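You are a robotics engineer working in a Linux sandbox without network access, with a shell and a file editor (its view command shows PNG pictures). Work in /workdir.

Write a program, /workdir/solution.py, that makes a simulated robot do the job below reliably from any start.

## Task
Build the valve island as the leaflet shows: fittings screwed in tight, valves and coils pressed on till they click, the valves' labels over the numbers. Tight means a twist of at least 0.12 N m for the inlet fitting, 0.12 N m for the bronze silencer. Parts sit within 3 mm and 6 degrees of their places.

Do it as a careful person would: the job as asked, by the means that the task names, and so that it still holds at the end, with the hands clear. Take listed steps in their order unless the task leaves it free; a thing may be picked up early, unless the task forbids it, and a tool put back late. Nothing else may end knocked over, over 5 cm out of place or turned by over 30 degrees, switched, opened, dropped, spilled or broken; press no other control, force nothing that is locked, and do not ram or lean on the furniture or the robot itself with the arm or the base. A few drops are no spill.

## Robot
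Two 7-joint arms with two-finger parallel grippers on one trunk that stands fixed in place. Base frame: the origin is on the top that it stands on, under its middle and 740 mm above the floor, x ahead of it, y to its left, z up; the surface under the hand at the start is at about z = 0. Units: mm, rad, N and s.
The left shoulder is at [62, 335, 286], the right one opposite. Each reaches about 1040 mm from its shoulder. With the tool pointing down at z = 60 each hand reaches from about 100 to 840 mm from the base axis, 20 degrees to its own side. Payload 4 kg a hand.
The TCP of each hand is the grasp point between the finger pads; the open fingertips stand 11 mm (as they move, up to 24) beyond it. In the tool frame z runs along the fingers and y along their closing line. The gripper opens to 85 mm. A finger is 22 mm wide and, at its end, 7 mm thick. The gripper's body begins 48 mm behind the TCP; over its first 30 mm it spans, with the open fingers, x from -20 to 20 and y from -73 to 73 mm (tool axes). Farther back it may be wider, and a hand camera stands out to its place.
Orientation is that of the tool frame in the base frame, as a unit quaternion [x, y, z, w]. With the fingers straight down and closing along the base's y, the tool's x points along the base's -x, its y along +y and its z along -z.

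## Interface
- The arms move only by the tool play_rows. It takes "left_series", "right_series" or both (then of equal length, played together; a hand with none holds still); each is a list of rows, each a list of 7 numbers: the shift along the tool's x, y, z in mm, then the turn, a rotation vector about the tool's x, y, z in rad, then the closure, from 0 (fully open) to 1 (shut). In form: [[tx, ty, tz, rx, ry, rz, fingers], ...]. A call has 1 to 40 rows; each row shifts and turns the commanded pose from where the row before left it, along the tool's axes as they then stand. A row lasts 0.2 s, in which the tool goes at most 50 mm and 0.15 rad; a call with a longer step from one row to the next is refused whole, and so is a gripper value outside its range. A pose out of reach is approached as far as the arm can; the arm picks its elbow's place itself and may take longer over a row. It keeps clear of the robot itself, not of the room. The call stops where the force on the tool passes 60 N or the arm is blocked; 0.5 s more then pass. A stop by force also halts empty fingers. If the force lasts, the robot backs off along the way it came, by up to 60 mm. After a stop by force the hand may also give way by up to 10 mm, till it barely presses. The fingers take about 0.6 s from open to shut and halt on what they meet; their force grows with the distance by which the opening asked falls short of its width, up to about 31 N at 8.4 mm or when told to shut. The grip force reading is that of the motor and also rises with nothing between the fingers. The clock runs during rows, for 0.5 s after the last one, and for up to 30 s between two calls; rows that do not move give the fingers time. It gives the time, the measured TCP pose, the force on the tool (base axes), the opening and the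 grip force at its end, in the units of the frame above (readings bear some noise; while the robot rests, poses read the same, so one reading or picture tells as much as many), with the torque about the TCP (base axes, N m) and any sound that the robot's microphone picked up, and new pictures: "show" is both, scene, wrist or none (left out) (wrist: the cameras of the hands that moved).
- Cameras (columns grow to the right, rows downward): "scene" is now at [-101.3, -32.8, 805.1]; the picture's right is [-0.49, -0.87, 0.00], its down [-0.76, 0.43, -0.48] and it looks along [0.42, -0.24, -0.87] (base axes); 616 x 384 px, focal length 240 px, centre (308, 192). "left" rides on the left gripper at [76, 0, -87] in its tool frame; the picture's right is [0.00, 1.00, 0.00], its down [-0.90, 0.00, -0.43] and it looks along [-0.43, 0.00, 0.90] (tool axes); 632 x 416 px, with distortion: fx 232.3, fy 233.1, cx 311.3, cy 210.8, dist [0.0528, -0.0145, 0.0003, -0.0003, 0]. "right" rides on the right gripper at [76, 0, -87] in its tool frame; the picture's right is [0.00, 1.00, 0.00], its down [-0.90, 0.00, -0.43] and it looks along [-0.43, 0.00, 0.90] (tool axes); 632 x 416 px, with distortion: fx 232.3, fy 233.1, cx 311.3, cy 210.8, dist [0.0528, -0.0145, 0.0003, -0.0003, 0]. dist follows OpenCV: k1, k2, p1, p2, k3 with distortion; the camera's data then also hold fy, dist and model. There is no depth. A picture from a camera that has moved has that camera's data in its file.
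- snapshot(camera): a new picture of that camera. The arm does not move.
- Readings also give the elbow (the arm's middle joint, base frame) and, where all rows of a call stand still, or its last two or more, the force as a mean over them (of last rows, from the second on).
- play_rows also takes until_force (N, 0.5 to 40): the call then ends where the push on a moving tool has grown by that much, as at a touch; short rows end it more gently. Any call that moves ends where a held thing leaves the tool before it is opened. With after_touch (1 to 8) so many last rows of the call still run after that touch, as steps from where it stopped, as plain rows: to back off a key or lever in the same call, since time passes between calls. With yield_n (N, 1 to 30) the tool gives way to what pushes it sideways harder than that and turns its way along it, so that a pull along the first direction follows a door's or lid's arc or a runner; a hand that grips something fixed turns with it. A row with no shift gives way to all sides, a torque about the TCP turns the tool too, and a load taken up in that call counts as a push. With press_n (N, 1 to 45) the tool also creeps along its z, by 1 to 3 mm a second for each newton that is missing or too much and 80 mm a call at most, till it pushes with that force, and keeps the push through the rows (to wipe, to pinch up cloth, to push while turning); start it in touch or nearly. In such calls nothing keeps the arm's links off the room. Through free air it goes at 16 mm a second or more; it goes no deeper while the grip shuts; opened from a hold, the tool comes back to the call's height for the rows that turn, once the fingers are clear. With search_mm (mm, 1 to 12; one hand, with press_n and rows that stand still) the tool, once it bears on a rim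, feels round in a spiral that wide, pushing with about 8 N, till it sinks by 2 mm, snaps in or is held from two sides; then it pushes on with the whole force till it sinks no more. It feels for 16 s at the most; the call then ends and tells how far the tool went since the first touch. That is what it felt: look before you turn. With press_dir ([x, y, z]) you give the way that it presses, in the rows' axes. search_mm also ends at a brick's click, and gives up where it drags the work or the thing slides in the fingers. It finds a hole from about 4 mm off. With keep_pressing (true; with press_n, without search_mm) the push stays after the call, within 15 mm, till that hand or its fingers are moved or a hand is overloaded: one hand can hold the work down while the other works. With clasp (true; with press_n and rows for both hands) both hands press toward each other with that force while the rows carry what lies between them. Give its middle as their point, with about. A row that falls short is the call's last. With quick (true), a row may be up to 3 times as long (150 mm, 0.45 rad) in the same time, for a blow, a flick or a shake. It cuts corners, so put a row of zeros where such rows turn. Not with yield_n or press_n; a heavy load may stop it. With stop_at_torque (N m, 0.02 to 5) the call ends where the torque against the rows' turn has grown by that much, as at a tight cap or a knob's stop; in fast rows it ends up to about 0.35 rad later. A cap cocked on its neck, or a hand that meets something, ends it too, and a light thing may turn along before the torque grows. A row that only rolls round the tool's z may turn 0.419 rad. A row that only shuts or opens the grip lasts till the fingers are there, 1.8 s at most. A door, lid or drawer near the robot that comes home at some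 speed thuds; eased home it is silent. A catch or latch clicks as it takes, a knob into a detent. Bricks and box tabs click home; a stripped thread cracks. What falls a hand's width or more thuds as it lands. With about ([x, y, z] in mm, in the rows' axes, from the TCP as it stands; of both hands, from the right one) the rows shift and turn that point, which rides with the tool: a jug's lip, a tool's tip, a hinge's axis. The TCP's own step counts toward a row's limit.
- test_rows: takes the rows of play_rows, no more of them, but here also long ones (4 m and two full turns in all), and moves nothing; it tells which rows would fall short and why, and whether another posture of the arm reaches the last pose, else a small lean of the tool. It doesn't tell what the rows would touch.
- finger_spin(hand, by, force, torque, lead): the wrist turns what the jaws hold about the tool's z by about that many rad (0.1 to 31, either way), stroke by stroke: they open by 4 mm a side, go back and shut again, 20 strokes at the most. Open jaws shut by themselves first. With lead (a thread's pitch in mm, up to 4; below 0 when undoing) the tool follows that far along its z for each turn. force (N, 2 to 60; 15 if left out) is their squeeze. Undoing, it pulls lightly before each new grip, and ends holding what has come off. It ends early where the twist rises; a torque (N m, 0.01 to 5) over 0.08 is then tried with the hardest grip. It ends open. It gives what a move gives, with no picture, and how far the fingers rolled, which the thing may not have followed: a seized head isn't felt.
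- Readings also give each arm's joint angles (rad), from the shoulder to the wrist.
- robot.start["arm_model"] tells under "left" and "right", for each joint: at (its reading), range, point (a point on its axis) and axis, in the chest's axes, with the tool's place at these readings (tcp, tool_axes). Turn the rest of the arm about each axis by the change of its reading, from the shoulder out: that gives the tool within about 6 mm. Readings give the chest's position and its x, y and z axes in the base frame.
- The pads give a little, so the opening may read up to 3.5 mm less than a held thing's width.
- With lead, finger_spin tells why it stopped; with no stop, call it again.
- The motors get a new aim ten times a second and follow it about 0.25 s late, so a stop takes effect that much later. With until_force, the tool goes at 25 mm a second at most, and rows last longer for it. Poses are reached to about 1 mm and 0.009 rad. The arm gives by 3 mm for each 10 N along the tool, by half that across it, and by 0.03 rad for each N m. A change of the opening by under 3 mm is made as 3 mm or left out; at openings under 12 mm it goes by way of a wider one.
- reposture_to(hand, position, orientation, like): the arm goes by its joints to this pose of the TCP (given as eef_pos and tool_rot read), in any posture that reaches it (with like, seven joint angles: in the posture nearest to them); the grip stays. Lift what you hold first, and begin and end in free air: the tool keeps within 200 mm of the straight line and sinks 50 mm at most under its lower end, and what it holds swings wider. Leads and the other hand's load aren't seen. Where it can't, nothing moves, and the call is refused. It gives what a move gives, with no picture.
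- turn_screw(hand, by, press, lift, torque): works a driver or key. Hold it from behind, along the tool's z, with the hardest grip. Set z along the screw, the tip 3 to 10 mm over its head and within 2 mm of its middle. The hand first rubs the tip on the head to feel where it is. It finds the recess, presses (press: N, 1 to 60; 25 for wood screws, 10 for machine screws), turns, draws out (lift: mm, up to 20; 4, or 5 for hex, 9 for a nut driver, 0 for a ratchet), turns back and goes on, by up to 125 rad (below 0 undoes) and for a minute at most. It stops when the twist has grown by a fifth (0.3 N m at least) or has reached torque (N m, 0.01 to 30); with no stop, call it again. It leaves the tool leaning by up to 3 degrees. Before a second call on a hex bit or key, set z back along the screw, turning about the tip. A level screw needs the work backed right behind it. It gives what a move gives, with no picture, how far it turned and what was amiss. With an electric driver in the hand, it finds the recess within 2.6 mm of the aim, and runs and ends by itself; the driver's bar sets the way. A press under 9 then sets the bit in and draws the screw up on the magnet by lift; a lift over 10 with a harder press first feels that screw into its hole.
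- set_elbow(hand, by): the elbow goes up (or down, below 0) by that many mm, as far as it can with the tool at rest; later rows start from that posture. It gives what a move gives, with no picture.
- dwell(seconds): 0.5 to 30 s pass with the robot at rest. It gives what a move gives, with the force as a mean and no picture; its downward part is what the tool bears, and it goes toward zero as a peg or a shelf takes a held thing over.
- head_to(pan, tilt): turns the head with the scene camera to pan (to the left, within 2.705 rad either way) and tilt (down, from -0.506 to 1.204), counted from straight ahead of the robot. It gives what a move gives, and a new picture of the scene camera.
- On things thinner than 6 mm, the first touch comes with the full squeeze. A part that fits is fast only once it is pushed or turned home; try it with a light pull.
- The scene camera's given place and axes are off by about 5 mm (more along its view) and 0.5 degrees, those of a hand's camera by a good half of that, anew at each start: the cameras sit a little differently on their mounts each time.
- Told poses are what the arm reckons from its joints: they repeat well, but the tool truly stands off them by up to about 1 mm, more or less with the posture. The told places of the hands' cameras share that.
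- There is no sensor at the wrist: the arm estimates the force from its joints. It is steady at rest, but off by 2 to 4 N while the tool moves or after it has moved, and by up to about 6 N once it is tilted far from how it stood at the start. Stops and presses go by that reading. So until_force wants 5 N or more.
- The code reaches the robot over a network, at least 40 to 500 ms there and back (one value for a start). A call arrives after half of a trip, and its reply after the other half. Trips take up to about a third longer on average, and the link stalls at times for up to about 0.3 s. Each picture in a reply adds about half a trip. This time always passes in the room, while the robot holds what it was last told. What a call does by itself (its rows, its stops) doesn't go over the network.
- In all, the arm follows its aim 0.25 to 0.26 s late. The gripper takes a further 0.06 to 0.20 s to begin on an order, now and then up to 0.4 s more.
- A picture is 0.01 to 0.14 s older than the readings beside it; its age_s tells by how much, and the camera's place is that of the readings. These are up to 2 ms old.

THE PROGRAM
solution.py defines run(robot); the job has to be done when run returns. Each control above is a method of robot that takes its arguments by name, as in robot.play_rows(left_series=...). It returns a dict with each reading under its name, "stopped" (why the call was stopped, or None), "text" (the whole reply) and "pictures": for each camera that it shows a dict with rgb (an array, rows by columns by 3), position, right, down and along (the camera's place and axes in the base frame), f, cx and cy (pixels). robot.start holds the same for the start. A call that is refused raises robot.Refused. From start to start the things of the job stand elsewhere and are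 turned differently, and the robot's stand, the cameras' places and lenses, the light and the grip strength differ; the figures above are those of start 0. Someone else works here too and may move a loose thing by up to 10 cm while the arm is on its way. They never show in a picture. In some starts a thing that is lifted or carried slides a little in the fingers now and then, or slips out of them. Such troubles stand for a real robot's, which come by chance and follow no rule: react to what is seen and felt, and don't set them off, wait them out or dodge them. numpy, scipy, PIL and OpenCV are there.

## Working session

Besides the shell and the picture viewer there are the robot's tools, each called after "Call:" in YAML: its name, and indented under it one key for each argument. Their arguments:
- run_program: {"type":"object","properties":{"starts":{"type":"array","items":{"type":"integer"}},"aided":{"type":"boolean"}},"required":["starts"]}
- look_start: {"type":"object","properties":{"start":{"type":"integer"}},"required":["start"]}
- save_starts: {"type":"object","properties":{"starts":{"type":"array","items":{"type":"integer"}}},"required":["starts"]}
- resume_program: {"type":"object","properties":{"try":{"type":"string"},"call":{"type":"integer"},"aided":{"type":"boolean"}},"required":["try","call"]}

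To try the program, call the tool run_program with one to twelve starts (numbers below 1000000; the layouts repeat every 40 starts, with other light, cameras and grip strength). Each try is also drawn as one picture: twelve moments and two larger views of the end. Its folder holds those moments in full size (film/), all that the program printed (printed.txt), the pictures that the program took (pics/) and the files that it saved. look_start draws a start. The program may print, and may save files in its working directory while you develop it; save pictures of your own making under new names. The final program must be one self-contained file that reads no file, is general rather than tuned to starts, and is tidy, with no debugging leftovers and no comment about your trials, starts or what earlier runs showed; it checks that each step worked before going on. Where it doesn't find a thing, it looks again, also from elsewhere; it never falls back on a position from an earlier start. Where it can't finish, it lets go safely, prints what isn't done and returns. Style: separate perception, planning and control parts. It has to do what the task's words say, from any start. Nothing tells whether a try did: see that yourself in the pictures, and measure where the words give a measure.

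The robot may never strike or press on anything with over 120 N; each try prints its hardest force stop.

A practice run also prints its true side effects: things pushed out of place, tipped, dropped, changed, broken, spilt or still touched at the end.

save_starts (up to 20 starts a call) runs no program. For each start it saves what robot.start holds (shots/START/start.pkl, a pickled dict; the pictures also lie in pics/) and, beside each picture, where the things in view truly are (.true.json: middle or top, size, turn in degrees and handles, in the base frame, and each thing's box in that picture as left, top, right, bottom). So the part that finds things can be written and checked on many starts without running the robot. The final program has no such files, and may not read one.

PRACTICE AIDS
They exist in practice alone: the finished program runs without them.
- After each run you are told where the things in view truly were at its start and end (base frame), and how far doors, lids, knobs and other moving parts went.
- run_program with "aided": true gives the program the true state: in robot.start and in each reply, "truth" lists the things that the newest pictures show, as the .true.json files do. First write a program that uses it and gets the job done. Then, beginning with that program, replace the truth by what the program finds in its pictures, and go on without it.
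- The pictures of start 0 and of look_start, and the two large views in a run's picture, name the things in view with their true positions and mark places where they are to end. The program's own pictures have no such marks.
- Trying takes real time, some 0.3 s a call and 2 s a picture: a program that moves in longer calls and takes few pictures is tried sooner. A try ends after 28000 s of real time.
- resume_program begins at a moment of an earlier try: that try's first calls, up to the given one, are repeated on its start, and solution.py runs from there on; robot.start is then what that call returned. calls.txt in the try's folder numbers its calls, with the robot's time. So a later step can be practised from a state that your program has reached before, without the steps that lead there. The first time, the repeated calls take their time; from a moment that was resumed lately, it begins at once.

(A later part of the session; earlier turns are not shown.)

```bash
cd /workdir && head -c 29000 dev/p5*.py
```

```text
# ======================================================================================
# Planning
# ======================================================================================

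# --- Grasps ---------------------------------------------------------------------------

Grasp = namedtuple("Grasp", "tool width gap toll fits")
"""The tool's pose in a part's frame and the part's width there.

gap is how much wider the fingers come in, toll how much the grasp is shunned,
and fits whether the part can be fitted from it.
"""

HOVER = 65.0
STEEPEST = np.cos(66 * DEG)
WIDE_GAP, NARROW_GAP = 16, 7
HEXAGON_GRIP, HEXAGON_WIDTH, SLIGHT_LEAN = THREAD + 3, 23, 3


def pinches(frame, leans, span, depth, width, toll=0.0, fitting=()):
    """Grasps that close along the frame's y on what reaches over a span of its z.

    The hand leans from z towards x, with its camera on either side. The pads stay within
    the span and go no further than depth beyond the axis. From the fitting leans the part can be fitted.
    """
    grasps = []
    for lean, camera in product(leans, (1, -1)):
        sine, cosine = np.sin(lean * DEG), np.cos(lean * DEG)
        approach = -X * sine - Z * cosine
        height = span[0] + 11 * abs(sine) if lean <= 90 else span[1] - 11 * sine
        tip = X * np.sign(lean) * min(11 * abs(cosine) - depth, 0) + Z * height
        tool = frame @ aim(approach, camera * np.cross(Y, -approach), tip - approach * finger_reach(width))
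        grasps.append(Grasp(tool, width, WIDE_GAP, toll + (lean / 30) ** 2 * (lean in fitting), lean in fitting))
    return grasps


def valve_grasps(stems):
    """By the sides of its body, by a stem, and from its top to its base."""
    grasps = [grasp for lean in (0, 15, -15, 30, -30)
              for grasp in pinches(np.eye(4), [lean], (15 - abs(lean) / 5, None), 11, 20, fitting=[lean])]
    for x, side in product(stems, (1, -1)):
        frame, span = shift(x) @ turn(Z, side * 90 * DEG), (VALVE_TOP + 1.5, None)
        grasps += pinches(frame, (25, 35, 45, 55, 65), span, 8, 9) + pinches(frame, (0, 78, 90), span, 8, 9, 0.5)
    for x, side in product((0, -15, -30) if len(stems) == 1 else (0,), (1, -1)):
        frame = shift(x, 0, VALVE_TOP / 2) @ turn(X, side * 90 * DEG)
        grasps += pinches(frame, (0, 25, -25, 45, -45), (-7, None), 11, 26, abs(x) / 30)
    return grasps


def coil_grasps():
    """From any side as it stands, and across its axis as it lies."""
    grasps = [grasp for roll, lean in product(range(0, 360, 30), (0, 15, 30, 45)) if lean or roll < 180
              for grasp in pinches(turn(Z, roll * DEG), [lean], (7 - lean / 12, None), 11, 22, fitting=(0, 15, 30))]
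    return grasps + pinches(np.eye(4), (55, 65, 90, 125, 145), (2, COIL_HEIGHT - 2), 9, 22, 0.5)


def fitting_grasps(head):
    """By the hexagon, and for want of room by the head, by the thread or from end to end."""
    length, head_width = head.high[0, 2], round(2 * head.low[0, 0])
    grasps = [grasp for roll, lean in product(range(0, 360, 30), (0, 15, 30)) if lean or roll < 180
              for grasp in pinches(turn(Z, roll * DEG), [lean], (HEXAGON_GRIP - lean / 15, None), 11, HEXAGON_WIDTH,
                                   fitting=[0])]
    grasps += [grasp for roll in range(0, 360, 30) for grasp in pinches(
        turn(Z, roll * DEG), [SLIGHT_LEAN], (HEXAGON_GRIP, None), 11, HEXAGON_WIDTH, 3.0, fitting=[SLIGHT_LEAN])]
    grasps += pinches(np.eye(4), (35, 45, 55, 65, 90, 125, 145), (THREAD + 1.5, 30), 9, HEXAGON_WIDTH)
    grasps += pinches(np.eye(4), (45, 65, 90), (22, None), 6, head_width, 1.5)
    grasps += pinches(np.eye(4), (92, 115, 135), (None, THREAD - 1), 8, 12, 2.5)
    ends = aim(X, Y, length / 2 * Z)
    return grasps + pinches(ends, (0, 15, -15, 30, -30, 45, -45), (-6, None), 11, round(length), 1.5)


@lru_cache(maxsize=None)
def grasps_of(kind):
    """The plain grasps, and for cramped places the same narrower, shallower or to one side."""
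    plain = {"valve": lambda: valve_grasps(kind.stems), "coil": coil_grasps,
             "fitting": lambda: fitting_grasps(kind.shape.solids[-1])}[kind.family]()
    shifts = [(0, 0), (0, 5)] if kind.family == "valve" else [(0, 0), (6, 0), (-6, 0), (0, 5)]
    return plain + [Grasp(grasp.tool @ shift(aside, 0, -back), grasp.width, NARROW_GAP,
                          grasp.toll + 2 + (abs(aside) + back) / 6, False)
                    for grasp, (aside, back) in product(plain, shifts)]


def style_of(kind, grasp):
    """What tells grasps apart, but for the side from which they take a round part."""
    return (*grasp.tool[slice(3) if kind.family == "valve" else 2].round(2).flat, grasp.gap)


def grasp_frame(kind, T):
    """A part's pose without the roll that makes no odds: a round part lies with its x axis up."""
    if kind.family == "valve":
        return T
    return aim(T[:3, 2], Z if rest_of(T) == "lying" else X, T[:3, 3])


def narrowed(part, width):
    """A held part's grasp once the fingers have closed further, as from a fitting's hexagon on to its head."""
    along = (9 if width > 14 else -9) * (part.kind.family == "fitting")
    return part.grasp._replace(tool=shift(z=along) @ part.grasp.tool, width=round(width))


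def regrasped(part, tool):
    """A held part's grasp as it has come out. A part that has tipped much cannot be fitted from it."""
    held, limit = inverse(part.pose) @ tool, 15 if part.kind.family == "fitting" else 40
    return part.grasp._replace(tool=held, fits=part.grasp.fits and -held[2, 2] > np.cos(limit * DEG))


# --- Free room ------------------------------------------------------------------------

def surface(solids, spacing):
    points = [point for solid in solids for point, _, _ in solid.skin(spacing)]
    points += [a + share * (b - a) for solid in solids for a, b, *_ in solid.edges()
               for share in (0, *middles(np.linalg.norm(b - a), spacing), 1)]
    return np.unique(np.round(np.array(points) / 2), axis=0).astype(np.float32) * 2


@lru_cache(maxsize=None)
def hand_points(opening, spacing=25):
    """Points over the hand's surface, closer together on the fingertips."""
    tips = fingers(opening, [(11, (0, 7), (0, 12))])
    corners = np.vstack([ring for solid in tips for ring in (solid.low, solid.high)])
    return np.vstack([surface(hand_solids(opening) + CAMERA_BODY, spacing), surface(tips, spacing / 2), corners])


@lru_cache(maxsize=None)
def grasping_points(width, gap):
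    """Points over the room that the hand takes as it comes in along its axis and shuts."""
    hand, shut = hand_points(width + gap, 12), hand_points(width, 12)
    return np.vstack([shut[shut[:, 2] > 10]] + [hand - back * Z for back in (0, HOVER / 2, HOVER)])


@lru_cache(maxsize=None)
def part_points(kind):
    return surface(kind.shape.solids, 12)


def load_points(kind, grasp):
    """Points over the hand and the part that it holds."""
    return np.vstack([hand_points(grasp.width), carry(inverse(grasp.tool), part_points(kind))])


Route = namedtuple("Route", "rise postures drop")
"""Straight up by rise, from posture to posture by the joints, and straight down by drop."""

STANCES = [(swivel, wrist) for wrist in (1, -1) for swivel in (0, 0.35, -0.35, 0.7, -0.7)]
MARGIN, LEAST_MARGIN, LOWEST_WAY = 15, 3, 60


def sweep(start, goal):
    """How far the joint that turns most has to turn."""
    return np.abs(goal - start).max(-1)


class Room:
    """The room over the bench as one arm finds it: what it can reach, and by which way."""

    def __init__(self, arm, obstacles, things):
        self.arm, self.floors = arm, {}
        fine = draw_heights(cv2.resize(obstacles, None, fx=5, fy=5, interpolation=cv2.INTER_NEAREST), things)
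        tall = cv2.resize(widened(obstacles * (obstacles > 100), 2), None, fx=5, fy=5, interpolation=cv2.INTER_NEAREST)
        self.exact, self.close = np.uint16(fine), np.uint16(np.maximum(widened(fine, 1), tall))
        self.coarse = cv2.dilate(fine, np.ones((5, 5)))[2::5, 2::5].copy()
        self.for_links = widened(self.coarse, 5) + 55

    def fits(self, tool, points, barely=False):
        points = carry(tool, points)
        return bool((points[:, 2] > map_values(self.exact if barely else self.close, points)).all())

    def low_links(self, joints):
        """For each posture, at how many points the links come too near to something."""
        axes = self.arm.forward(joints)[1]
        spans = [(axes[:, 1], axes[:, 3], (0.5, 0.65, 0.8)), (axes[:, 3], axes[:, 5], (0, 0.2, 0.4, 0.6, 0.8)),
                 (axes[:, 5], axes[:, 6], (0, 0.3, 0.6))]
        points = np.array([a + share * (b - a) for a, b, shares in spans for share in shares])
        return (points[..., 2] < map_values(self.for_links, points)).sum(0)

    def passes(self, start, goal, points, margin=MARGIN):
        """Whether hand, load and links keep clear between two postures, or steadily get clear."""
        if margin not in self.floors:
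            self.floors[margin] = np.maximum(widened(self.coarse, margin // 10) + margin, LOWEST_WAY)
        joints = np.linspace(start, goal, 2 + int(np.abs(goal - start) @ (18, 18, 14, 14, 9, 9, 4)))
        tools = np.float32(self.arm.forward(joints)[0])
        points = np.float32(points) @ tools[:, :3, :3].swapaxes(1, 2) + tools[:, None, :3, 3]
        low = (points[..., 2] < map_values(self.floors[margin], points)).sum(1) + self.low_links(joints)
        return not low[-1] and bool((np.diff(low) <= 0).all())

    def postures(self, moves):
        """For each short move (a few tool poses), the cost and the postures of its best stance."""
        count, length = moves.shape[:2]
        best, postures = np.full(count, np.inf), np.zeros((count, length, 7))
        for swivel, wrist in STANCES:
            toll = 0.8 * swivel ** 2 + 0.6 * (wrist < 0)
            open_ = np.flatnonzero(best > toll)
            joints = self.arm.backward(moves[open_].reshape(-1, 4, 4), swivel, wrist).reshape(-1, length, 7)
            slack = np.minimum(joints - self.arm.limits[:, 0], self.arm.limits[:, 1] - joints).min(1)
            bent = np.abs(joints[..., [3, 5]]).min(1)
            cost = toll + (np.maximum(1 - slack / 0.45, 0) ** 2).sum(1) * 2 + np.maximum(1 - bent / 0.45, 0).sum(1)
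            sound = (slack > 0.025).all(1) & (np.ptp(joints, axis=1) < 0.9).all(1) & (bent[:, 0] > 0.2)
            better = sound & (cost < best[open_])
            best[open_[better]], postures[open_[better]] = cost[better], joints[better]
        return best, postures

    def lifts(self, joints):
        """The heights to which the tool can go straight up, each with its posture."""
        heights = np.array([0, 40, 90, 160, 240, 330])
        tool = self.arm.forward(joints)[0][0]
        ways = self.arm.backward(np.array([raised(tool, height) for height in heights]),
                                 self.arm.swivel(joints), np.sign(joints[5]))
        ways = joints + ways - ways[0]
        sound = (sweep(ways[:-1], ways[1:]) < 0.8) & self.arm.allows(ways[1:], 0.02)
        return [(0, joints)] + list(zip(heights[1:], ways[1:]))[:np.cumprod(sound).sum()]

    def is_open(self, joints, points, barely):
        """Whether a posture can be come to from above."""
        margin = LEAST_MARGIN if barely else MARGIN
        return any(self.passes(high, high, points, margin) for _, high in self.lifts(joints))

    def route(self, start, goal, points, margin=MARGIN):
        """The shortest and lowest way from one posture to another, by way of high ones if need be, or None."""
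        firsts, lasts = self.lifts(start), self.lifts(goal)
        vias = [(0, np.r_[via[:6], (start[6] + goal[6]) / 2]) for via in self.arm.vias]
        heights, postures = map(np.array, zip(*firsts, *vias, *lasts))
        tolls = 0.004 * self.arm.forward(postures)[0][:, 2, 3] + 0.3 * (heights > 0)
        starts, ends = np.arange(len(firsts)), np.arange(len(postures))[-len(lasts):]

        @lru_cache(maxsize=None)
        def passes(a, b):
            return self.passes(postures[a], postures[b], points, margin)

        tolls[starts] += [3 * (not passes(k, k)) for k in starts]
        costs = sweep(postures[:, None], postures) + 0.5 + tolls[:, None] + tolls
        costs[:, starts] = costs[ends] = costs[:, [k for k in ends if not passes(k, k)]] = np.inf
        for _ in range(200):
            totals, before, _ = dijkstra(costs, indices=starts, min_only=True, return_predecessors=True)
            way = [ends[totals[ends].argmin()]]
            if np.isinf(totals[way[0]]):
                break
            while before[way[0]] >= 0:
                way.insert(0, before[way[0]])
            blocked = [(a, b) for a, b in zip(way, way[1:]) if not passes(a, b)]
            if not blocked:
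                return Route(heights[way[0]], postures[way], heights[way[-1]])
            for a, b in blocked:
                costs[a if passes(b, b) else slice(None), b] = np.inf
        return None


# --- What to do next ------------------------------------------------------------------

Trip = namedtuple("Trip", "hand tool posture points load")
"""Where a hand is to go, with points over all that it moves, and the part that it carries."""
Stage = namedtuple("Stage", "seat places tolls")
"""The poses among which a part may be put next, each with a cost of its own."""
Offer = namedtuple("Offer", "cost hand grasp postures")
Transfer = namedtuple("Transfer", "cost hand grasp seat place pick_postures put_postures")
Errand = namedtuple("Errand", "part stages transfer")

YAWS = [turn(Z, yaw * DEG) for yaw in range(0, 360, 30)]


def first_of(options):
    """The first of some options that is not None, if there is one."""
    return next(filter(None, options), None)


def stage_of(seat, places):
    """A list with the stage of these poses and tolls, empty if there are none."""
    return [Stage(seat, *map(np.array, zip(*places)))] if places else []


def near_moves(tools):
    """Each tool pose with the poses behind it and above it from which it is come to."""
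    return np.stack([tools, tools @ shift(z=-HOVER), shift(z=HOVER) @ tools], 1)


def is_steep(tools):
    return -tools[..., 2, 2] > STEEPEST


def in_port(part, transfer):
    """Whether a fitting already stands in the port to which it is to go."""
    offset = part.pose[:3, 3] - transfer.place[:3, 3]
    return bool(transfer.seat) and part.kind.family == "fitting" and (np.abs(offset) < (5, 5, THREAD + 3)).all()


def screwing_pose(tool, fitting):
    """The tool pose for turning a fitting: centred on its hexagon, and leaning no more than slightly."""
    upright = aim(-Z, tool[:3, 0], tool[:3, 3])
    axes = blend(upright, tool, SLIGHT_LEAN * DEG / max(angle_between(upright, tool), SLIGHT_LEAN * DEG))
    return pose(axes[:3, :3], fitting[:3, 3] + HEXAGON_GRIP * Z) @ shift(z=-finger_reach(HEXAGON_WIDTH))


def in_rack(place):
    return rest_of(place) == "upright" and 1 < place[2, 3] < RACK_TOP


class Planner:
    """Chooses hands, grasps, places and ways, for the bench and the arms as they stand.

    busy is the hand at work; the other one waits in its parked posture.
    """

    def __init__(self, arms, bench, joints, busy):
        self.arms, self.bench, self.joints, self.busy = arms, bench, joints, busy
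        self.obstacles, self.rooms, self.to_come = bench.obstacles(), {}, []

    def after(self, hand, posture):
        """The planner for when that hand has come to that posture."""
        later = copy(self)
        later.joints, later.busy = {**self.joints, hand: posture}, hand
        return later

    def room(self, hand, without=None):
        if (hand, without) not in self.rooms:
            other = next(name for name in HANDS if name != hand)
            posture = self.joints[other] if self.busy is None else self.arms[other].parked(self.joints[other])
            things = self.bench.things(without) + self.bench.robot_body + self.arms[other].outline(posture, 0)
            self.rooms[hand, without] = Room(self.arms[hand], self.obstacles, things + self.to_come)
        return self.rooms[hand, without]

    def effort(self, hand, postures):
        """The cost of getting to these postures, with that of a change of hands."""
        return 0.25 * sweep(self.joints[hand], postures) + 1.2 * (hand != self.busy)

    def route(self, trip, margin=MARGIN):
        return self.room(trip.hand, trip.load).route(self.joints[trip.hand], trip.posture, trip.points, margin)

    def parking(self, hand):
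        posture = self.arms[hand].parked(self.joints[hand])
        return Trip(hand, self.arms[hand].forward(posture)[0][0], posture, hand_points(FULL_OPENING), None)

    def look(self, target, far, facing=None, shun=()):
        """A trip that brings a camera about that far from the target, or None.

        It looks from the side that the target is facing, if given, and not from the sides to shun.
        """
        ray, tools, tolls = unit(HAND_CAMERA[:3, 2] - 0.17 * HAND_CAMERA[:3, 1]), [], []
        for yaw, lean, further in product(YAWS, (0, -20, 20, -35), (1, 1.2, 1.45)):
            T = yaw @ aim(-Z, X) @ turn(Y, lean * DEG)
            back = -T[:3, :3] @ ray
            if facing is None or back @ facing > 0.5:
                tools.append(shift(*(target + back * far * further - carry(T, HAND_CAMERA[:3, 3]))) @ T)
                tolls.append(abs(lean) / 40 + 5 * (further - 1) + 3 * sum(back @ side > 0.8 for side in shun))
        points, trials = hand_points(FULL_OPENING), []
        for hand in HANDS:
            costs, postures = self.room(hand).postures(np.array(tools)[:, None])
            costs += tolls + self.effort(hand, postures[:, 0])
            trials += [(costs[k], Trip(hand, tools[k], postures[k, 0], points, None))
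                       for k in np.flatnonzero(np.isfinite(costs))]

        def sees(trip):
            room, eye = self.room(trip.hand), carry(trip.tool, HAND_CAMERA[:3, 3])
            line = np.linspace(target + 45 * unit(eye - target), eye, 40)
            line = line[map_values(self.bench.seen, line)]
            return room.fits(np.eye(4), line) and room.passes(trip.posture, trip.posture, points)

        trips = (trip for _, trip in sorted(trials, key=lambda trial: trial[0]))
        return next(filter(self.route, islice(filter(sees, trips), 6)), None)

    def spots(self, part, away):
        """Well seen places on the bare mat with room for a part, and how cramped each is."""
        bench = self.bench
        taken = footprint(bench.things(part) + bench.robot_body, 0) | (self.obstacles > 0)
        taken |= widened(self.obstacles, 7) > 100
        free = bench.bare & bench.searched_area() & (bench.sharpness < SHARP) & ~taken & ~around(part.middle, away)
        room = cv2.distanceTransform(np.uint8(free), cv2.DIST_L2, 5) * CELL
        least, spots = part.kind.shape.radius + 12, []
        worth = np.minimum(room, least + 40) - 0.04 * np.linalg.norm(CELLS - bench.manifold[:3, 3], axis=-1)
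        worth[room < least] = -np.inf
        while len(spots) < 20 and np.isfinite(worth.max()):
            cell = np.unravel_index(worth.argmax(), MAP_SIZE)
            spots.append((CELLS[cell], max(1 - (room[cell] - least) / 40, 0)))
            worth[around(CELLS[cell], 90)] = -np.inf
        return spots

    def stages(self, part, seat, away=0):
        """The part's seat, if given, then the places where it may stand, then those where it may lie."""
        kind, bench, stages = part.kind, self.bench, []
        goal = bench.manifold @ seat.place if seat else part.pose
        if seat:
            stages += stage_of(seat, [(goal @ yaw, 0.0) for yaw in YAWS[:1 if kind.family == "valve" else None]])
        for rest in ("upright", "lying"):
            rests = [grasp_frame(kind, resting) for resting in kind.rests if rest_of(resting) == rest]
            places = self.bench_places(part, rests, goal, away)
            if rest == "upright" and kind.family == "fitting":
                places += [(hole @ yaw, -3.0) for hole, yaw in product(bench.rack_places(), YAWS)]
            stages += stage_of(None, places)
        return stages

    def bench_places(self, part, rests, goal, away=0):
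        """Poses on free spots, each with a toll for being cramped and far from a goal."""
        return [(shift(*spot) @ yaw @ resting, cramped + 0.002 * np.linalg.norm(spot - goal[:3, 3]))
                for (spot, cramped), yaw, resting in product(self.spots(part, away), YAWS, rests)]

    def admits(self, part, hand, grasp, place, postures, gap):
        """Whether hand and arm have room at a place of the part, with the fingers that much wider.

        On the manifold, the fingertips that hold a valve go into the gaps between the stations.
        """
        room, tool, barely = self.room(hand, part), place @ grasp.tool, grasp.gap == NARROW_GAP
        between = part.kind.family == "valve" and grasp.fits and abs(place[2, 3] - DECK) < 3
        return (room.fits(raised(tool, 14 * between), grasping_points(grasp.width, gap), barely)
                and not room.low_links(postures).any()
                and room.is_open(postures[1], hand_points(grasp.width + gap), barely))

    def is_vacant(self, part, place):
        """Whether no other loose part lies at a place, and the mat is bare if it is on the bench."""
        points = carry(place, part_points(part.kind))
        others = [other for other in self.bench.loose() if other is not part and distance(other.pose, place) < 130]
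        return (all(other.kind.shape.depth(carry(inverse(other.pose), points)).min() > 4 for other in others)
                and (points[:, 2].min() > 2.5 or map_values(self.bench.bare, points).all()))

    def offers(self, part, start, stage):
        """The best grasps by which a part can be taken from a pose and might be put at a stage."""
        frame, grasps, offers = grasp_frame(part.kind, start), grasps_of(part.kind), []
        tools = frame @ np.array([grasp.tool for grasp in grasps])
        ups = np.unique(stage.places[:, 2, :3].round(2), axis=0)
        steep = is_steep(tools) & (-ups @ frame[:3, :3].T @ tools[:, :3, 2].T > STEEPEST).any(0)
        chosen = [k for k in np.flatnonzero(steep) if grasps[k].fits or not stage.seat]
        grasps, tools = [grasps[k] for k in chosen], tools[chosen]
        for hand in HANDS if chosen else ():
            costs, postures = self.room(hand, part).postures(near_moves(tools))
            costs += self.effort(hand, postures[:, 1]) + 1.5 * (1 + tools[:, 2, 2])
            costs += [grasp.toll + 1.5 * part.failures[hand, id(grasp)] for grasp in grasps]
            styles = Counter()
            for k in np.argsort(costs)[:np.isfinite(costs).sum()]:
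                style = style_of(part.kind, grasps[k])
                if styles[style] < 2 and self.admits(part, hand, grasps[k], frame, postures[k], grasps[k].gap):
                    styles[style] += 1
                    offers.append(Offer(costs[k], hand, grasps[k], postures[k]))
                if styles.total() == (8 if stage.seat else 6):
                    break
        return offers

    def transfers(self, part, offers, stage):
        """The transfers to a stage for which there is reach and room, the cheapest first."""
        trials = []
        for cost, hand, grasp, here in offers:
            tools = stage.places @ grasp.tool
            steep = np.flatnonzero(is_steep(tools) & (grasp.fits or not stage.seat))
            costs, postures = self.room(hand, part).postures(near_moves(tools[steep]))
            costs += cost + stage.tolls[steep] + 0.25 * sweep(here[2], postures[:, 2]) + 1.5 * (1 + tools[steep, 2, 2])
            trials += [Transfer(total, hand, grasp, stage.seat, stage.places[k], here, there)
                       for total, k, there in zip(costs, steep, postures) if np.isfinite(total)]
        for transfer in sorted(trials, key=lambda trial: trial.cost)[:600]:
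            if self.has_room(part, transfer):
                yield transfer

    def has_room(self, part, transfer):
        _, hand, grasp, _, place, _, postures = transfer
        return self.admits(part, hand, grasp, raised(place, 1.5), postures, NARROW_GAP) and self.is_vacant(part, place)

    def cheapest(self, part, offers, stages):
        """The cheapest transfer to the last stage, counting the way on through the others, or None."""
        found, tried = [], []
        for transfer in self.transfers(part, offers, stages[-1]):
            cost, hand, grasp, _, place, here, there = transfer
            frame = grasp_frame(part.kind, place)
            if len(stages) > 1 and any(np.allclose(frame, other) for other in tried):
                continue
            tried.append(frame)
            if len(stages) > 1:
                later = self.after(hand, there[1])
                onward = later.cheapest(part, later.offers(part, place, stages[-2]), stages[:-1])
                cost += onward.cost if onward else np.inf
            if np.isfinite(cost) and self.room(hand, part).route(here[2], there[2], load_points(part.kind, grasp)):
                found.append(transfer._replace(cost=cost))
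            if len(found) > 3 * (len(stages) == 2) or len(tried) > 24:
                break
        return min(found, key=lambda transfer: transfer.cost, default=None)

    def transfer(self, part, stages):
        """The transfer that brings a part to the earliest stage that it can, or None."""
        return first_of(self.cheapest(part, self.offers(part, part.pose, stages[k]), stages[:k + 1])
                        for k in range(len(stages)))

    def delivery(self, part, stages):
        """Where a part in the hand goes: as far as can be, else anywhere, at worst as it hangs; None if nowhere."""
        offers = [Offer(0.0, part.hand, part.grasp, np.tile(self.joints[part.hand], (3, 1)))]
        lowest = carry(part.pose @ part.grasp.tool, load_points(part.kind, part.grasp))[:, 2].min()
        hanging = shift(*-part.middle[:2], -lowest) @ part.pose
        resorts = stages[1:] + stage_of(None, self.bench_places(part, [hanging], part.pose))
        choices = [stages[:k + 1] for k in range(len(stages))] + [[stage] for stage in resorts]
        return first_of(self.cheapest(part, offers, chosen) for chosen in choices)

    def removal(self, part):
        """The errand of putting a part down further off, or None."""
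        for stage in self.stages(part, None, away=150):
            transfer = self.transfer(part, [stage])
            if transfer:
                return Errand(part, [stage], transfer)
        return None

    def clearing(self, part):
        """The removal of a loose neighbour of a hemmed-in part, or None."""
        gaps = {other: np.linalg.norm(other.middle - part.middle) for other in self.bench.loose() if other is not part}
        return first_of(self.removal(other) for other in sorted(gaps, key=gaps.get) if gaps[other] < 130)

    def least_cost(self, part, stages):
        return min((offer.cost for stage in stages for offer in self.offers(part, part.pose, stage)), default=np.inf)

    def gets_hemmed_in(self, part):
        """Whether the parts that are fitted before it will make a part much harder to take."""
        turn_comes = max((k for k, seat in enumerate(SEATS) if seat.kind is part.kind), default=0)
        later = copy(self)
        later.rooms = {}
        later.to_come = [(seat.kind.shape, self.bench.manifold @ seat.place) for seat in SEATS[:turn_comes]]
        if all(distance(part.pose, T) > 140 for _, T in later.to_come):
            return False
        stages = self.stages(part, None)
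        return later.least_cost(part, stages) > self.least_cost(part, stages) + 2

    def precaution(self, seat):
        """The removal of a part that is wanted after this seat and would get hemmed in, or None."""
        for part in self.bench.loose():
            is_due = not part.is_vetted and part.kind is not seat.kind
            part.is_vetted = part.kind is not seat.kind
            errand = is_due and self.gets_hemmed_in(part) and self.removal(part)
            if errand:
                return errand
        return None

    def candidates(self, seat, tool):
        """The loose parts for a seat: first those that gave no trouble, lie on the island, stand, and are near."""
        return sorted(self.bench.loose(seat.kind), key=lambda part: (
            part.failures.total() // 2, part.middle[2] < DECK, rest_of(part.pose) != "upright",
            distance(part.pose, tool)))
```

```bash
cd /workdir && tail -c +29001 dev/p5*.py; cat dev/p6*.py
```

```text
# ======================================================================================
# Control
# ======================================================================================

class Setback(Exception):
    """A step did not go as planned; the job goes on from what is then seen."""


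class Refusal(Setback):
    """The robot refused a call and did not move."""


class Stuck(Exception):
    """The job cannot be finished."""


class Rig:
    """The robot's controls, with its newest readings and the poses last asked of its hands."""

    def __init__(self, robot):
        self.robot, self.state, self.sounds = robot, robot.start, []
        chest = pose(np.array(self.state["chest axes"]).T, self.state["chest position"])
        self.arms = {hand: Arm(self.state["arm_model"][hand], chest) for hand in HANDS}
        self.aims = {hand: self.tool(hand) for hand in HANDS}
        self.closures = dict.fromkeys(HANDS, 0.0)

    def tool(self, hand):
        return pose(Rotation.from_quat(self.state[hand + "_tool_rot"]).as_matrix(), self.state[hand + "_eef_pos"])

    def height(self, hand):
        return self.state[hand + "_eef_pos"][2]

    def joints(self, hand):
        return np.array(self.state[hand + "_joint angles"])

    def width(self, hand):
        return float(np.clip(self.state[hand + "_width"], 0, FULL_OPENING))

    def holds(self, hand):
        return self.width(hand) > 4 and self.closures[hand] == 1

    def clicked(self):
        return any(word in str(sound) for sound in self.sounds for word in ("snap", "click"))

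    def call(self, control, **arguments):
        try:
            reply = getattr(self.robot, control)(**arguments)
        except self.robot.Refused as refusal:
            raise Refusal(f"{control} was refused: {refusal}") from None
        self.state = {**self.state, "stopped": None, **reply}
        self.sounds += [reply["heard"]] if "heard" in reply else []
        return reply

    def picture(self, camera):
        return self.call("snapshot", camera=camera)["pictures"][camera]

    def turn_head(self, pan):
        return self.call("head_to", pan=pan, tilt=self.state["head pan, tilt"][1])["pictures"]["scene"]

    def arrive(self, hand, goal):
        """Notes where the hand is now aimed; returns whether that is the goal."""
        tool = self.tool(hand)
        there = not self.state["stopped"] and distance(tool, goal) < 5 and angle_between(tool, goal) < 0.04
        self.aims[hand] = goal if there else tool
        return there

    def slide(self, hand, goal, step=40.0, **options):
        """Moves the tool straight towards a pose, by that many mm a row; returns whether it got there."""
        start = self.aims[hand]
        count = int(max(distance(start, goal) / step, angle_between(start, goal) / 0.12)) + 1
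        way = [blend(start, goal, k / count) for k in range(count + 1)]
        rows = [[*(inverse(a) @ b)[:3, 3].tolist(), *rotation_between(a, b).tolist(), self.closures[hand]]
                for a, b in zip(way, way[1:])]
        for first in range(0, count, 40):
            self.call("play_rows", **{hand + "_series": rows[first:first + 40]}, **options)
            if not self.arrive(hand, way[min(first + 40, count)]):
                return False
        return True

    def glide(self, hand, goal, step=40.0, **options):
        """Moves the tool straight to a pose, with a second go if it fell short and nothing stopped it."""
        for _ in range(2):
            if self.slide(hand, goal, step, **options):
                return
            if self.state["stopped"]:
                break
        raise Setback(f"the {hand} hand fell short: {self.state['stopped'] or 'out of reach'}")

    def feel(self, hand, goal, step=4.0):
        """Moves gently towards a pose until the hand bears on something; returns how far it fell short."""
        for _ in range(4):
            before = self.tool(hand)
            if self.slide(hand, goal, step, until_force=7) or distance(self.tool(hand), before) < 1.5:
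                break
        return distance(self.tool(hand), goal)

    def stay(self, hand, count=1, **options):
        return self.call("play_rows", **{hand + "_series": [[0.0] * 6 + [self.closures[hand]]] * count}, **options)

    def grip(self, hand, opening):
        closure = 1 - min(opening / FULL_OPENING, 1.0)
        if closure != self.closures[hand]:
            self.closures[hand] = closure
            self.stay(hand)

    def swing(self, hand, start, goal, tool, insist):
        """Goes from posture to posture by the joints, in halves where the robot won't go in one.

        If it is to insist, it feels its way through short stretches that the robot refuses.
        """
        tools = self.arms[hand].forward(np.linspace(start, goal, 13))[0]
        way, end = tools[:, :3, 3], tools[-1] if tool is None else tool
        stray = np.linalg.norm(way - np.linspace(way[0], way[-1], 13), axis=1).max()
        if stray < 130 and way[:, 2].min() > min(way[0, 2], way[-1, 2]) - 25:
            try:
                return self.reposture(hand, goal, end)
            except Refusal:
                if sweep(start, goal) < 1 and not insist:
                    raise
        if sweep(start, goal) < 0.35:
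            return self.glide(hand, end, 5, until_force=15)
        self.swing(hand, start, (start + goal) / 2, None, insist)
        self.swing(hand, (start + goal) / 2, goal, tool, insist)

    def reposture(self, hand, goal, tool):
        self.call("reposture_to", hand=hand, position=tool[:3, 3].tolist(),
                  orientation=Rotation.from_matrix(tool[:3, :3]).as_quat().tolist(), like=goal.tolist())
        if not self.arrive(hand, tool) or np.abs(self.joints(hand) - goal)[[3, 5]].max() > 0.5:
            raise Setback(f"the {hand} arm did not reach its posture: {self.state['stopped']}")

    def follow(self, hand, route, tool, insist):
        """Takes a hand along a route that ends at that tool pose."""
        rise, postures, drop = route
        if rise:
            self.glide(hand, raised(self.aims[hand], rise))
        for k in range(1, len(postures)):
            end = raised(tool, drop) if k == len(postures) - 1 else None
            self.swing(hand, postures[k - 1], postures[k], end, insist)
        if drop:
            self.glide(hand, tool, 25)

    def probe(self, hand):
        """Feels round for the hole under the held thing and pushes it in lightly; returns whether it felt one."""
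        reply = self.stay(hand, 6, press_n=10, press_dir=(-self.aims[hand][2, :3]).tolist(), search_mm=4)
        self.aims[hand] = self.tool(hand)
        return "sank" in (reply["stopped"] or "")

    def press(self, hand, pushes):
        """Pushes straight down until something clicks, then eases off; returns whether it clicked.

        Each push is a force and a level offset to which the hand strains meanwhile.
        """
        axes, strained = self.aims[hand][:3, :3], np.zeros(3)

        def push(force, offset):
            count = int(np.ceil(np.linalg.norm(offset - strained) / 0.75))
            steps = [(offset - strained) @ axes / max(count, 1)] * count + [np.zeros(3)] * max(2, 6 - count)
            rows = [[*step.tolist(), 0.0, 0.0, 0.0, self.closures[hand]] for step in steps]
            self.call("play_rows", **{hand + "_series": rows}, press_n=force, press_dir=(-axes[2]).tolist())
            return offset

        for force, offset in pushes:
            strained = push(force, offset)
            if self.clicked() or self.state["stopped"]:
                break
        push(3, np.zeros(3))
        self.aims[hand] = self.tool(hand)
        return self.clicked()

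    def screw(self, hand, angle, torque, pitch):
        """Turns the held thing along its thread by up to that angle, for as long as the fingers get on.

        Returns how far they turned and whether the torque was reached.
        """
        way, turned = float(np.sign(angle)), 0.0
        while True:
            reply = self.call("finger_spin", hand=hand, by=way * min(abs(angle) - turned, 31), force=25,
                              torque=torque, lead=way * pitch)
            self.aims[hand], self.closures[hand] = self.tool(hand), 1 - self.width(hand) / FULL_OPENING
            rolled, is_tight = abs(reply.get("fingers rolled", 0)), "torque asked for" in (reply["stopped"] or "")
            turned += rolled
            if is_tight or rolled < 1 or turned > abs(angle) - 1:
                return turned, is_tight
```

```bash
cd /workdir && cat dev/p7*.py
```

```text
# ======================================================================================
# The job
# ======================================================================================

class Pilot:
    """Gets the arms about, one at a time."""

    def __init__(self, rig, bench):
        self.rig, self.bench, self.busy = rig, bench, None

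    def planner(self):
        return Planner(self.rig.arms, self.bench, {hand: self.rig.joints(hand) for hand in HANDS}, self.busy)

    def drive(self, trip):
        """Makes a trip, with more room or by feel if the robot refuses the way, and with less room if there is none."""
        for margin, insist in ((MARGIN, False), (50, False), (MARGIN, True), (LEAST_MARGIN, True)):
            route = self.planner().route(trip, margin)
            if route:
                with suppress(Refusal):
                    return self.rig.follow(trip.hand, route, trip.tool, insist)
        raise Setback(f"no way was found for the {trip.hand} arm")

    def park(self, hand):
        self.drive(self.planner().parking(hand))

    def travel(self, trip):
        if self.busy not in (None, trip.hand):
            self.park(self.busy)
        self.busy = trip.hand
        self.drive(trip)


class Scout:
    """Takes pictures where they are wanted and keeps the bench up to date."""

    def __init__(self, rig, bench, pilot):
        self.rig, self.bench, self.pilot, self.scene_mat = rig, bench, pilot, None
        self.cameras = {hand: HandCamera() for hand in HANDS}
        for hand in HANDS:
            self.cameras[hand].learn(rig.state["pictures"][hand], rig.width(hand))

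    def robot_outline(self, looking=None):
        """The robot's shapes, but for the hand that is looking."""
        return self.bench.robot_body + [link for hand, arm in self.rig.arms.items() for link
                                        in arm.outline(self.rig.joints(hand), 12)[:3 if hand == looking else None]]

    def scene_view(self, picture):
        view = View(picture, told_camera(picture), self.robot_outline(), self.bench.things(), self.scene_mat)
        self.scene_mat = view.mat
        self.bench.carve(view)
        return view

    def glance(self):
        """Sees from the head whether anything big has been moved."""
        self.scene_view(self.rig.picture("scene"))

    def hand_view(self, hand):
        """A new picture from a hand, and that hand's pose as it was taken."""
        picture, camera, width = self.rig.picture(hand), self.cameras[hand], self.rig.width(hand)
        camera.learn(picture, width)
        tool = told_camera(picture) @ inverse(HAND_CAMERA)
        tool[:3, 3] = self.rig.tool(hand)[:3, 3]
        robot = [(hand_outline(round(width)), tool)] + self.robot_outline(hand)
        view = View(picture, tool @ camera.place, robot, self.bench.things(), camera.mat)
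        camera.mat = view.mat
        return view, tool

    def view_after(self, trip):
        if not trip:
            raise Setback("no place was found to look from")
        self.pilot.travel(trip)
        self.rig.grip(trip.hand, FULL_OPENING)
        return self.hand_view(trip.hand)[0]

    def look(self, target, far, **wishes):
        return self.view_after(self.pilot.planner().look(target, far, **wishes))

    def find_manifold(self):
        """Clears the head's view, finds the manifold roughly from there and exactly from a hand."""
        bench = self.bench
        self.scene_view(self.rig.state["pictures"]["scene"])
        for hand in HANDS:
            self.pilot.park(hand)
        self.pilot.busy = "right"
        for pan in (self.rig.state["head pan, tilt"][0], 0.0, 0.6, -0.6):
            rough, score = find_block(self.scene_view(self.rig.turn_head(pan)), MANIFOLD, (300, 0), 550)
            if score < 0.4:
                continue
            bench.manifold, target, sides = rough, carry(rough, DECK * Z), []
            self.scene_view(self.rig.turn_head(bearing(target + 300 * X)))
            for _ in range(3):
                view = self.look(target, 250, shun=sides)
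                sides.append(unit(view.eye - target))
                fitted, support = fit_block(view, MANIFOLD, find_block(view, MANIFOLD, target, 30)[0])
                if support > 0.45:
                    bench.manifold = fitted
                    return bench.absorb(view)
            bench.manifold = None
        raise Setback("the manifold was not found")

    def scan(self, area, far, done):
        """Looks at an area of the bench, from the manifold outward, until done or all of it is seen."""
        bench, wanted, failures = self.bench, far / 182, 0
        nearness = np.exp(-np.linalg.norm(CELLS - bench.manifold[:3, 3], axis=-1) / 250)
        for _ in range(30):
            unseen = np.float32(area() & (bench.sharpness > wanted))
            if done() or unseen.sum() < 4 or failures > 5:
                return
            worth = cv2.GaussianBlur(unseen, (0, 0), 0.025 * far) * unseen * nearness
            target = CELLS[np.unravel_index(worth.argmax(), MAP_SIZE)]
            try:
                bench.absorb(self.look(target + 10 * Z, far))
            except Setback:
                failures += 1
            bench.sharpness[around(target, 50) & (bench.sharpness > wanted)] = wanted

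    def survey(self):
        """Looks wherever something unknown lies, until the rack and all the parts are known."""
        bench = self.bench

        def done():
            return bench.rack is not None and not bench.missing() and not bench.unsure()

        for area, far in ((bench.sighted_strays, 300), (bench.sighted_strays, 200), (bench.unexplained, 300)):
            self.scan(area, far, done)

    def search_near(self, kind):
        """Looks for a missing part where something unknown lies, then on the island and the rack."""
        bench, missing = self.bench, self.bench.missing().count(kind)

        def found():
            return bench.missing().count(kind) < max(missing, 1)

        for area in (bench.sighted_strays, bench.unexplained):
            self.scan(area, 300, found)
        halves = [carry(bench.manifold, (0, y, DECK + 15)) for y in (-85, 85)]
        for place in halves + [hole[:3, 3] for hole in bench.rack_places()[1:2]]:
            with suppress(Setback):
                views = []
                while len(views) < 2 and not found():
                    views.append(self.look(place, 220, shun=[unit(view.eye - place) for view in views]))
                    bench.absorb(views[-1])
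                if not found():
                    bench.discover_fallen(views, kind, place)

    def search(self, kind):
        """Looks everywhere, and more than once, until a loose part of a kind is known."""
        bench = self.bench
        for _ in range(2):
            self.search_near(kind)
            for area, far in ((bench.strays, 200), (bench.searched_area, 300), (bench.searched_area, 200)):
                self.scan(area, far, lambda: bench.loose(kind))
            if bench.loose(kind):
                return
            bench.sharpness[:] = np.inf
            self.glance()
        raise Stuck(f"no {kind.name} was found")

    def read_label(self, part):
        """Looks at whichever end of a valve is easier to see."""
        planner = self.pilot.planner()
        trips = [planner.look(carry(part.pose, (41 * end, 0, 17)), 170, facing=end * part.pose[:3, 0])
                 for end in (-1, 1)]
        part.label_looks += 1
        self.bench.absorb(self.view_after(min(filter(None, trips), default=None,
                                              key=lambda trip: planner.effort(trip.hand, trip.posture))))


ENTRY = {"valve": PIN_HEIGHT, "coil": STEM_TOP - VALVE_TOP, "fitting": THREAD}
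PRESS_FORCES = {"valve": (27, 34), "coil": (18, 27, 35)}
STRAINS = {"valve": [(0, 0), (0, 4), (0, -4), (0, 8), (0, -8), (6, 0), (-6, 0)], "coil": [(0, 0)]}
TORQUE, PITCH = 0.2, 1.5
LEAST_TURN, MOST_TURN, FINAL_TURN = 12.0, 36.0, 0.15
PAD_GIVE = 3.5
ATTEMPTS = 24


class Fitter:
    """Takes parts, carries them, and puts them down or fastens them.

    screwed tells for each port how far its fitting has been turned since it was set there.
    """

    def __init__(self, rig, bench, pilot, scout):
        self.rig, self.bench, self.pilot, self.scout = rig, bench, pilot, scout
        self.screwed = Counter()

    def check_hold(self, part):
        if not self.rig.holds(part.hand):
            raise Setback(f"the {part.kind.name} has left the fingers")
        if self.rig.width(part.hand) < part.grasp.width - PAD_GIVE:
            part.grasp = narrowed(part, self.rig.width(part.hand))

    def take(self, part, transfer):
        """Grips a part after a last look at it."""
        hand, grasp, rig, bench = transfer.hand, transfer.grasp, self.rig, self.bench
        planned, opening = grasp_frame(part.kind, part.pose) @ grasp.tool, grasp.width + grasp.gap
        rig.grip(hand, opening)
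        self.pilot.travel(Trip(hand, planned @ shift(z=-HOVER), transfer.pick_postures[1], hand_points(opening), None))
        part.scale = np.inf
        if part not in bench.absorb(self.scout.hand_view(hand)[0]):
            bench.forget(part)
            raise Setback(f"the {part.kind.name} is not where it was")
        frame = grasp_frame(part.kind, part.pose)
        tool = frame @ grasp.tool
        if (distance(tool, planned) > 15 or angle_between(tool, planned) > 0.3
                or not self.pilot.planner().admits(part, hand, grasp, frame, transfer.pick_postures, grasp.gap)):
            raise Setback(f"the {part.kind.name} wants another grasp")
        rig.glide(hand, tool @ shift(z=-48))
        if rig.feel(hand, tool) > 3:
            raise Setback(f"the fingers met something by the {part.kind.name}")
        rig.grip(hand, 0)
        if abs(rig.width(hand) - grasp.width) > PAD_GIVE:
            bench.forget(part)
            raise Setback(f"the fingers missed the {part.kind.name}")
        offset = carry(inverse(tool), rig.tool(hand)[:3, 3]) * (1, 0, 1)
        part.hand, part.grasp = hand, grasp._replace(tool=grasp.tool @ shift(*offset))

    def lift(self, part):
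        self.bench.lift(part)
        self.rig.glide(part.hand, raised(self.rig.aims[part.hand], HOVER), 20)

    def deliver(self, part, stages):
        """Carries the held part as far through the stages as can be, and puts it there."""
        hand, kind = part.hand, part.kind
        for _ in range(4):
            transfer = self.pilot.planner().delivery(part, stages)
            if not transfer:
                break
            self.pilot.travel(Trip(hand, raised(transfer.place @ part.grasp.tool, HOVER), transfer.put_postures[2],
                                   load_points(kind, part.grasp), part))
            self.check_hold(part)
            part.pose = self.rig.tool(hand) @ inverse(part.grasp.tool)
            view, tool = self.scout.hand_view(hand)
            part.pose = locate_in_hand(view, kind, tool, part.grasp)
            turned = part.read_label(view)
            part.grasp = regrasped(part, tool)
            self.bench.absorb(view)
            transfer = transfer._replace(grasp=part.grasp)
            if not turned and (part.grasp.fits or not transfer.seat) and self.pilot.planner().has_room(part, transfer):
                return self.put(part, self.exact_place(view, transfer), transfer.seat)
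        raise Setback(f"no place was found for the {kind.name}")

    def exact_place(self, view, transfer):
        bench = self.bench
        if transfer.seat:
            return locate_seat(view, bench, MANIFOLD) @ inverse(bench.manifold) @ transfer.place
        if in_rack(transfer.place):
            return locate_seat(view, bench, RACK) @ inverse(bench.rack) @ transfer.place
        return transfer.place

    def put(self, part, place, seat):
        if seat:
            self.screwed[seat.name] = 0
        self.set_down(part, place, ENTRY[part.kind.family] if seat or in_rack(place) else 0.0)
        self.leave(part, place, seat)

    def set_down(self, part, place, entry):
        """Lowers the held part until it bears on something; entry is how far it has to go into or over a mate."""
        hand, rig, tool = part.hand, self.rig, place @ part.grasp.tool
        rig.glide(hand, raised(tool, HOVER - 12))
        rig.glide(hand, raised(tool, entry + 14), 15)
        rig.sounds.clear()
        if rig.feel(hand, raised(tool, -2)) < 1.2:
            rig.feel(hand, raised(tool, -8), 1.5)
        self.check_hold(part)
        home, allowance = (place @ part.grasp.tool)[2, 3], entry + 9
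        if entry and part.kind.family != "valve":
            is_in = rig.height(hand) - home < (2 if in_rack(place) else entry - 2.5) or rig.probe(hand)
            allowance = entry + (1 if is_in else -1.5)
        if rig.height(hand) - home > allowance:
            raise Setback(f"the {part.kind.name} did not get down to its place")

    def leave(self, part, place, seat):
        """Fastens the held part if it is at its seat, lets go and looks."""
        hand, kind = part.hand, part.kind
        if seat and (self.screw_in(part, seat) if kind.family == "fitting" else self.press_on(part)):
            part.seat, place = seat, self.bench.manifold @ seat.place
        self.let_go(part, place)
        is_there = part in self.bench.absorb(self.scout.hand_view(hand)[0])
        if seat and not part.seat:
            raise Setback(f"the {kind.name} is not tight yet")
        if not seat and not is_there:
            raise Setback(f"the {kind.name} does not sit as it was put")

    def press_on(self, part):
        """Presses the held part home, straining to and fro if need be, until it clicks."""
        family = part.kind.family
        pushes = product(PRESS_FORCES[family], [self.bench.manifold[:3, :2] @ strain for strain in STRAINS[family]])
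        if not self.rig.press(part.hand, pushes):
            raise Setback(f"the {part.kind.name} did not click")
        return True

    def screw_in(self, part, seat):
        """Centres the hand on the fitting that it holds in its port and turns it; returns whether it is tight.

        A fitting that is tight too soon is cocked, and is screwed out again. The arm only
        estimates the twist, so a tight one is turned a little further.
        """
        hand, rig, tool = part.hand, self.rig, self.rig.tool(part.hand)
        rig.grip(hand, HEXAGON_WIDTH + NARROW_GAP)
        rig.glide(hand, screwing_pose(tool, tool @ inverse(part.grasp.tool)), 4)
        turned, is_tight = rig.screw(hand, MOST_TURN, TORQUE, PITCH)
        self.screwed[seat.name] += turned
        if is_tight and self.screwed[seat.name] < LEAST_TURN:
            rig.screw(hand, -self.screwed.pop(seat.name) - 7, 2 * TORQUE, PITCH)
            return False
        if is_tight:
            rig.grip(hand, 0)
            rig.slide(hand, rig.aims[hand] @ turn(Z, FINAL_TURN))
        return is_tight

    def let_go(self, part, place):
        hand, rig = part.hand, self.rig
        rig.grip(hand, max(rig.width(hand), part.grasp.width + NARROW_GAP))
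        part.hand, part.pose, part.scale = None, place, np.inf
        rig.glide(hand, rig.aims[hand] @ shift(z=-HOVER), 22)

    def recover(self):
        """After a setback: lifts a held part, or else gets the hand clear and looks."""
        rig, hand, part = self.rig, self.pilot.busy, self.bench.held()
        if part and rig.holds(hand):
            rig.slide(hand, raised(rig.aims[hand], max(130 - rig.height(hand), 0)), 20)
            if not rig.state["stopped"]:
                return
        if part:
            part.hand, part.pose = None, rig.tool(hand)
            self.bench.forget(part)
        if rig.closures[hand] == 1:
            rig.grip(hand, rig.width(hand) + WIDE_GAP)
        if rig.height(hand) < 100:
            rig.slide(hand, rig.aims[hand] @ shift(z=-50), 20)
        self.bench.absorb(self.scout.hand_view(hand)[0])

    def put_away(self):
        """Sets a part that is still held down on the bench, or failing that on what is under it."""
        part = self.bench.held()
        if part:
            with suppress(Setback):
                self.deliver(part, self.pilot.planner().stages(part, None))
        if part and part.hand:
            self.rig.feel(part.hand, raised(self.rig.aims[part.hand], -self.rig.height(part.hand)))
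            self.let_go(part, self.rig.tool(part.hand) @ inverse(part.grasp.tool))


class Job:
    """Looks, plans and moves in turn until every seat has its part."""

    def __init__(self, robot):
        self.rig = Rig(robot)
        self.bench = Bench([(MAST, np.eye(4))] + [(COLUMN, shift(*arm.foot)) for arm in self.rig.arms.values()])
        self.pilot = Pilot(self.rig, self.bench)
        self.scout = Scout(self.rig, self.bench, self.pilot)
        self.fitter = Fitter(self.rig, self.bench, self.pilot, self.scout)

    def move(self, errand):
        part, stages, transfer = errand
        try:
            self.fitter.take(part, transfer)
            if in_port(part, transfer) and part.failures.total() % 3 < 2:
                return self.fitter.leave(part, part.pose, transfer.seat)
            self.fitter.lift(part)
            self.fitter.deliver(part, stages)
        except Setback:
            part.failures[transfer.hand, id(transfer.grasp)] += 1
            raise

    def advance(self, seat):
        """Brings a part a step nearer to a seat, or makes room for that."""
        bench, held = self.bench, self.bench.held()
        if held:
            held.failures["delivery"] += 1
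            again = held.kind is seat.kind and held.failures["delivery"] % 2
            return self.fitter.deliver(held, self.pilot.planner().stages(held, seat if again else None))
        self.scout.glance()
        if not bench.loose(seat.kind):
            self.scout.search(seat.kind)
        while bench.lost:
            self.scout.search_near(bench.lost.pop())
        planner = self.pilot.planner()
        errand = planner.precaution(seat)
        if errand:
            return self.move(errand)
        parts = planner.candidates(seat, self.rig.tool(self.pilot.busy))
        for part in parts:
            stages = planner.stages(part, seat)
            transfer = planner.transfer(part, stages)
            if transfer and transfer.seat and part.label < 0.9 and part.label_looks < 2:
                return self.scout.read_label(part)
            if transfer:
                return self.move(Errand(part, stages, transfer))
        errand = first_of(map(planner.clearing, parts))
        if errand:
            return self.move(errand)
        for part in parts[:1]:
            bench.absorb(self.scout.look(part.middle, 200))
        raise Setback(f"no {seat.kind.name} can be brought to its seat")

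    def fill(self, seat):
        for _ in range(ATTEMPTS):
            try:
                self.advance(seat)
            except Setback as setback:
                print("Setback:", setback)
                with suppress(Setback):
                    self.fitter.recover()
            if self.bench.is_filled(seat):
                return print(f"The {seat.name} is fitted.")
        raise Stuck(f"too many setbacks with the {seat.name}")

    def build(self):
        self.scout.find_manifold()
        self.scout.survey()
        for seat in SEATS:
            self.fill(seat)

    def finish(self):
        """Leaves the hands empty and clear of the work."""
        with suppress(Setback):
            self.fitter.put_away()
        with suppress(Setback):
            self.pilot.park(self.pilot.busy or "right")


def run(robot):
    job = Job(robot)
    try:
        job.build()
    except (Setback, Stuck) as reason:
        print("Gave up:", reason)
    job.finish()
    undone = [seat.name for seat in SEATS if not job.bench.is_filled(seat)]
    print("Not done: " + ", ".join(undone) if undone else "The valve island is built.")
```

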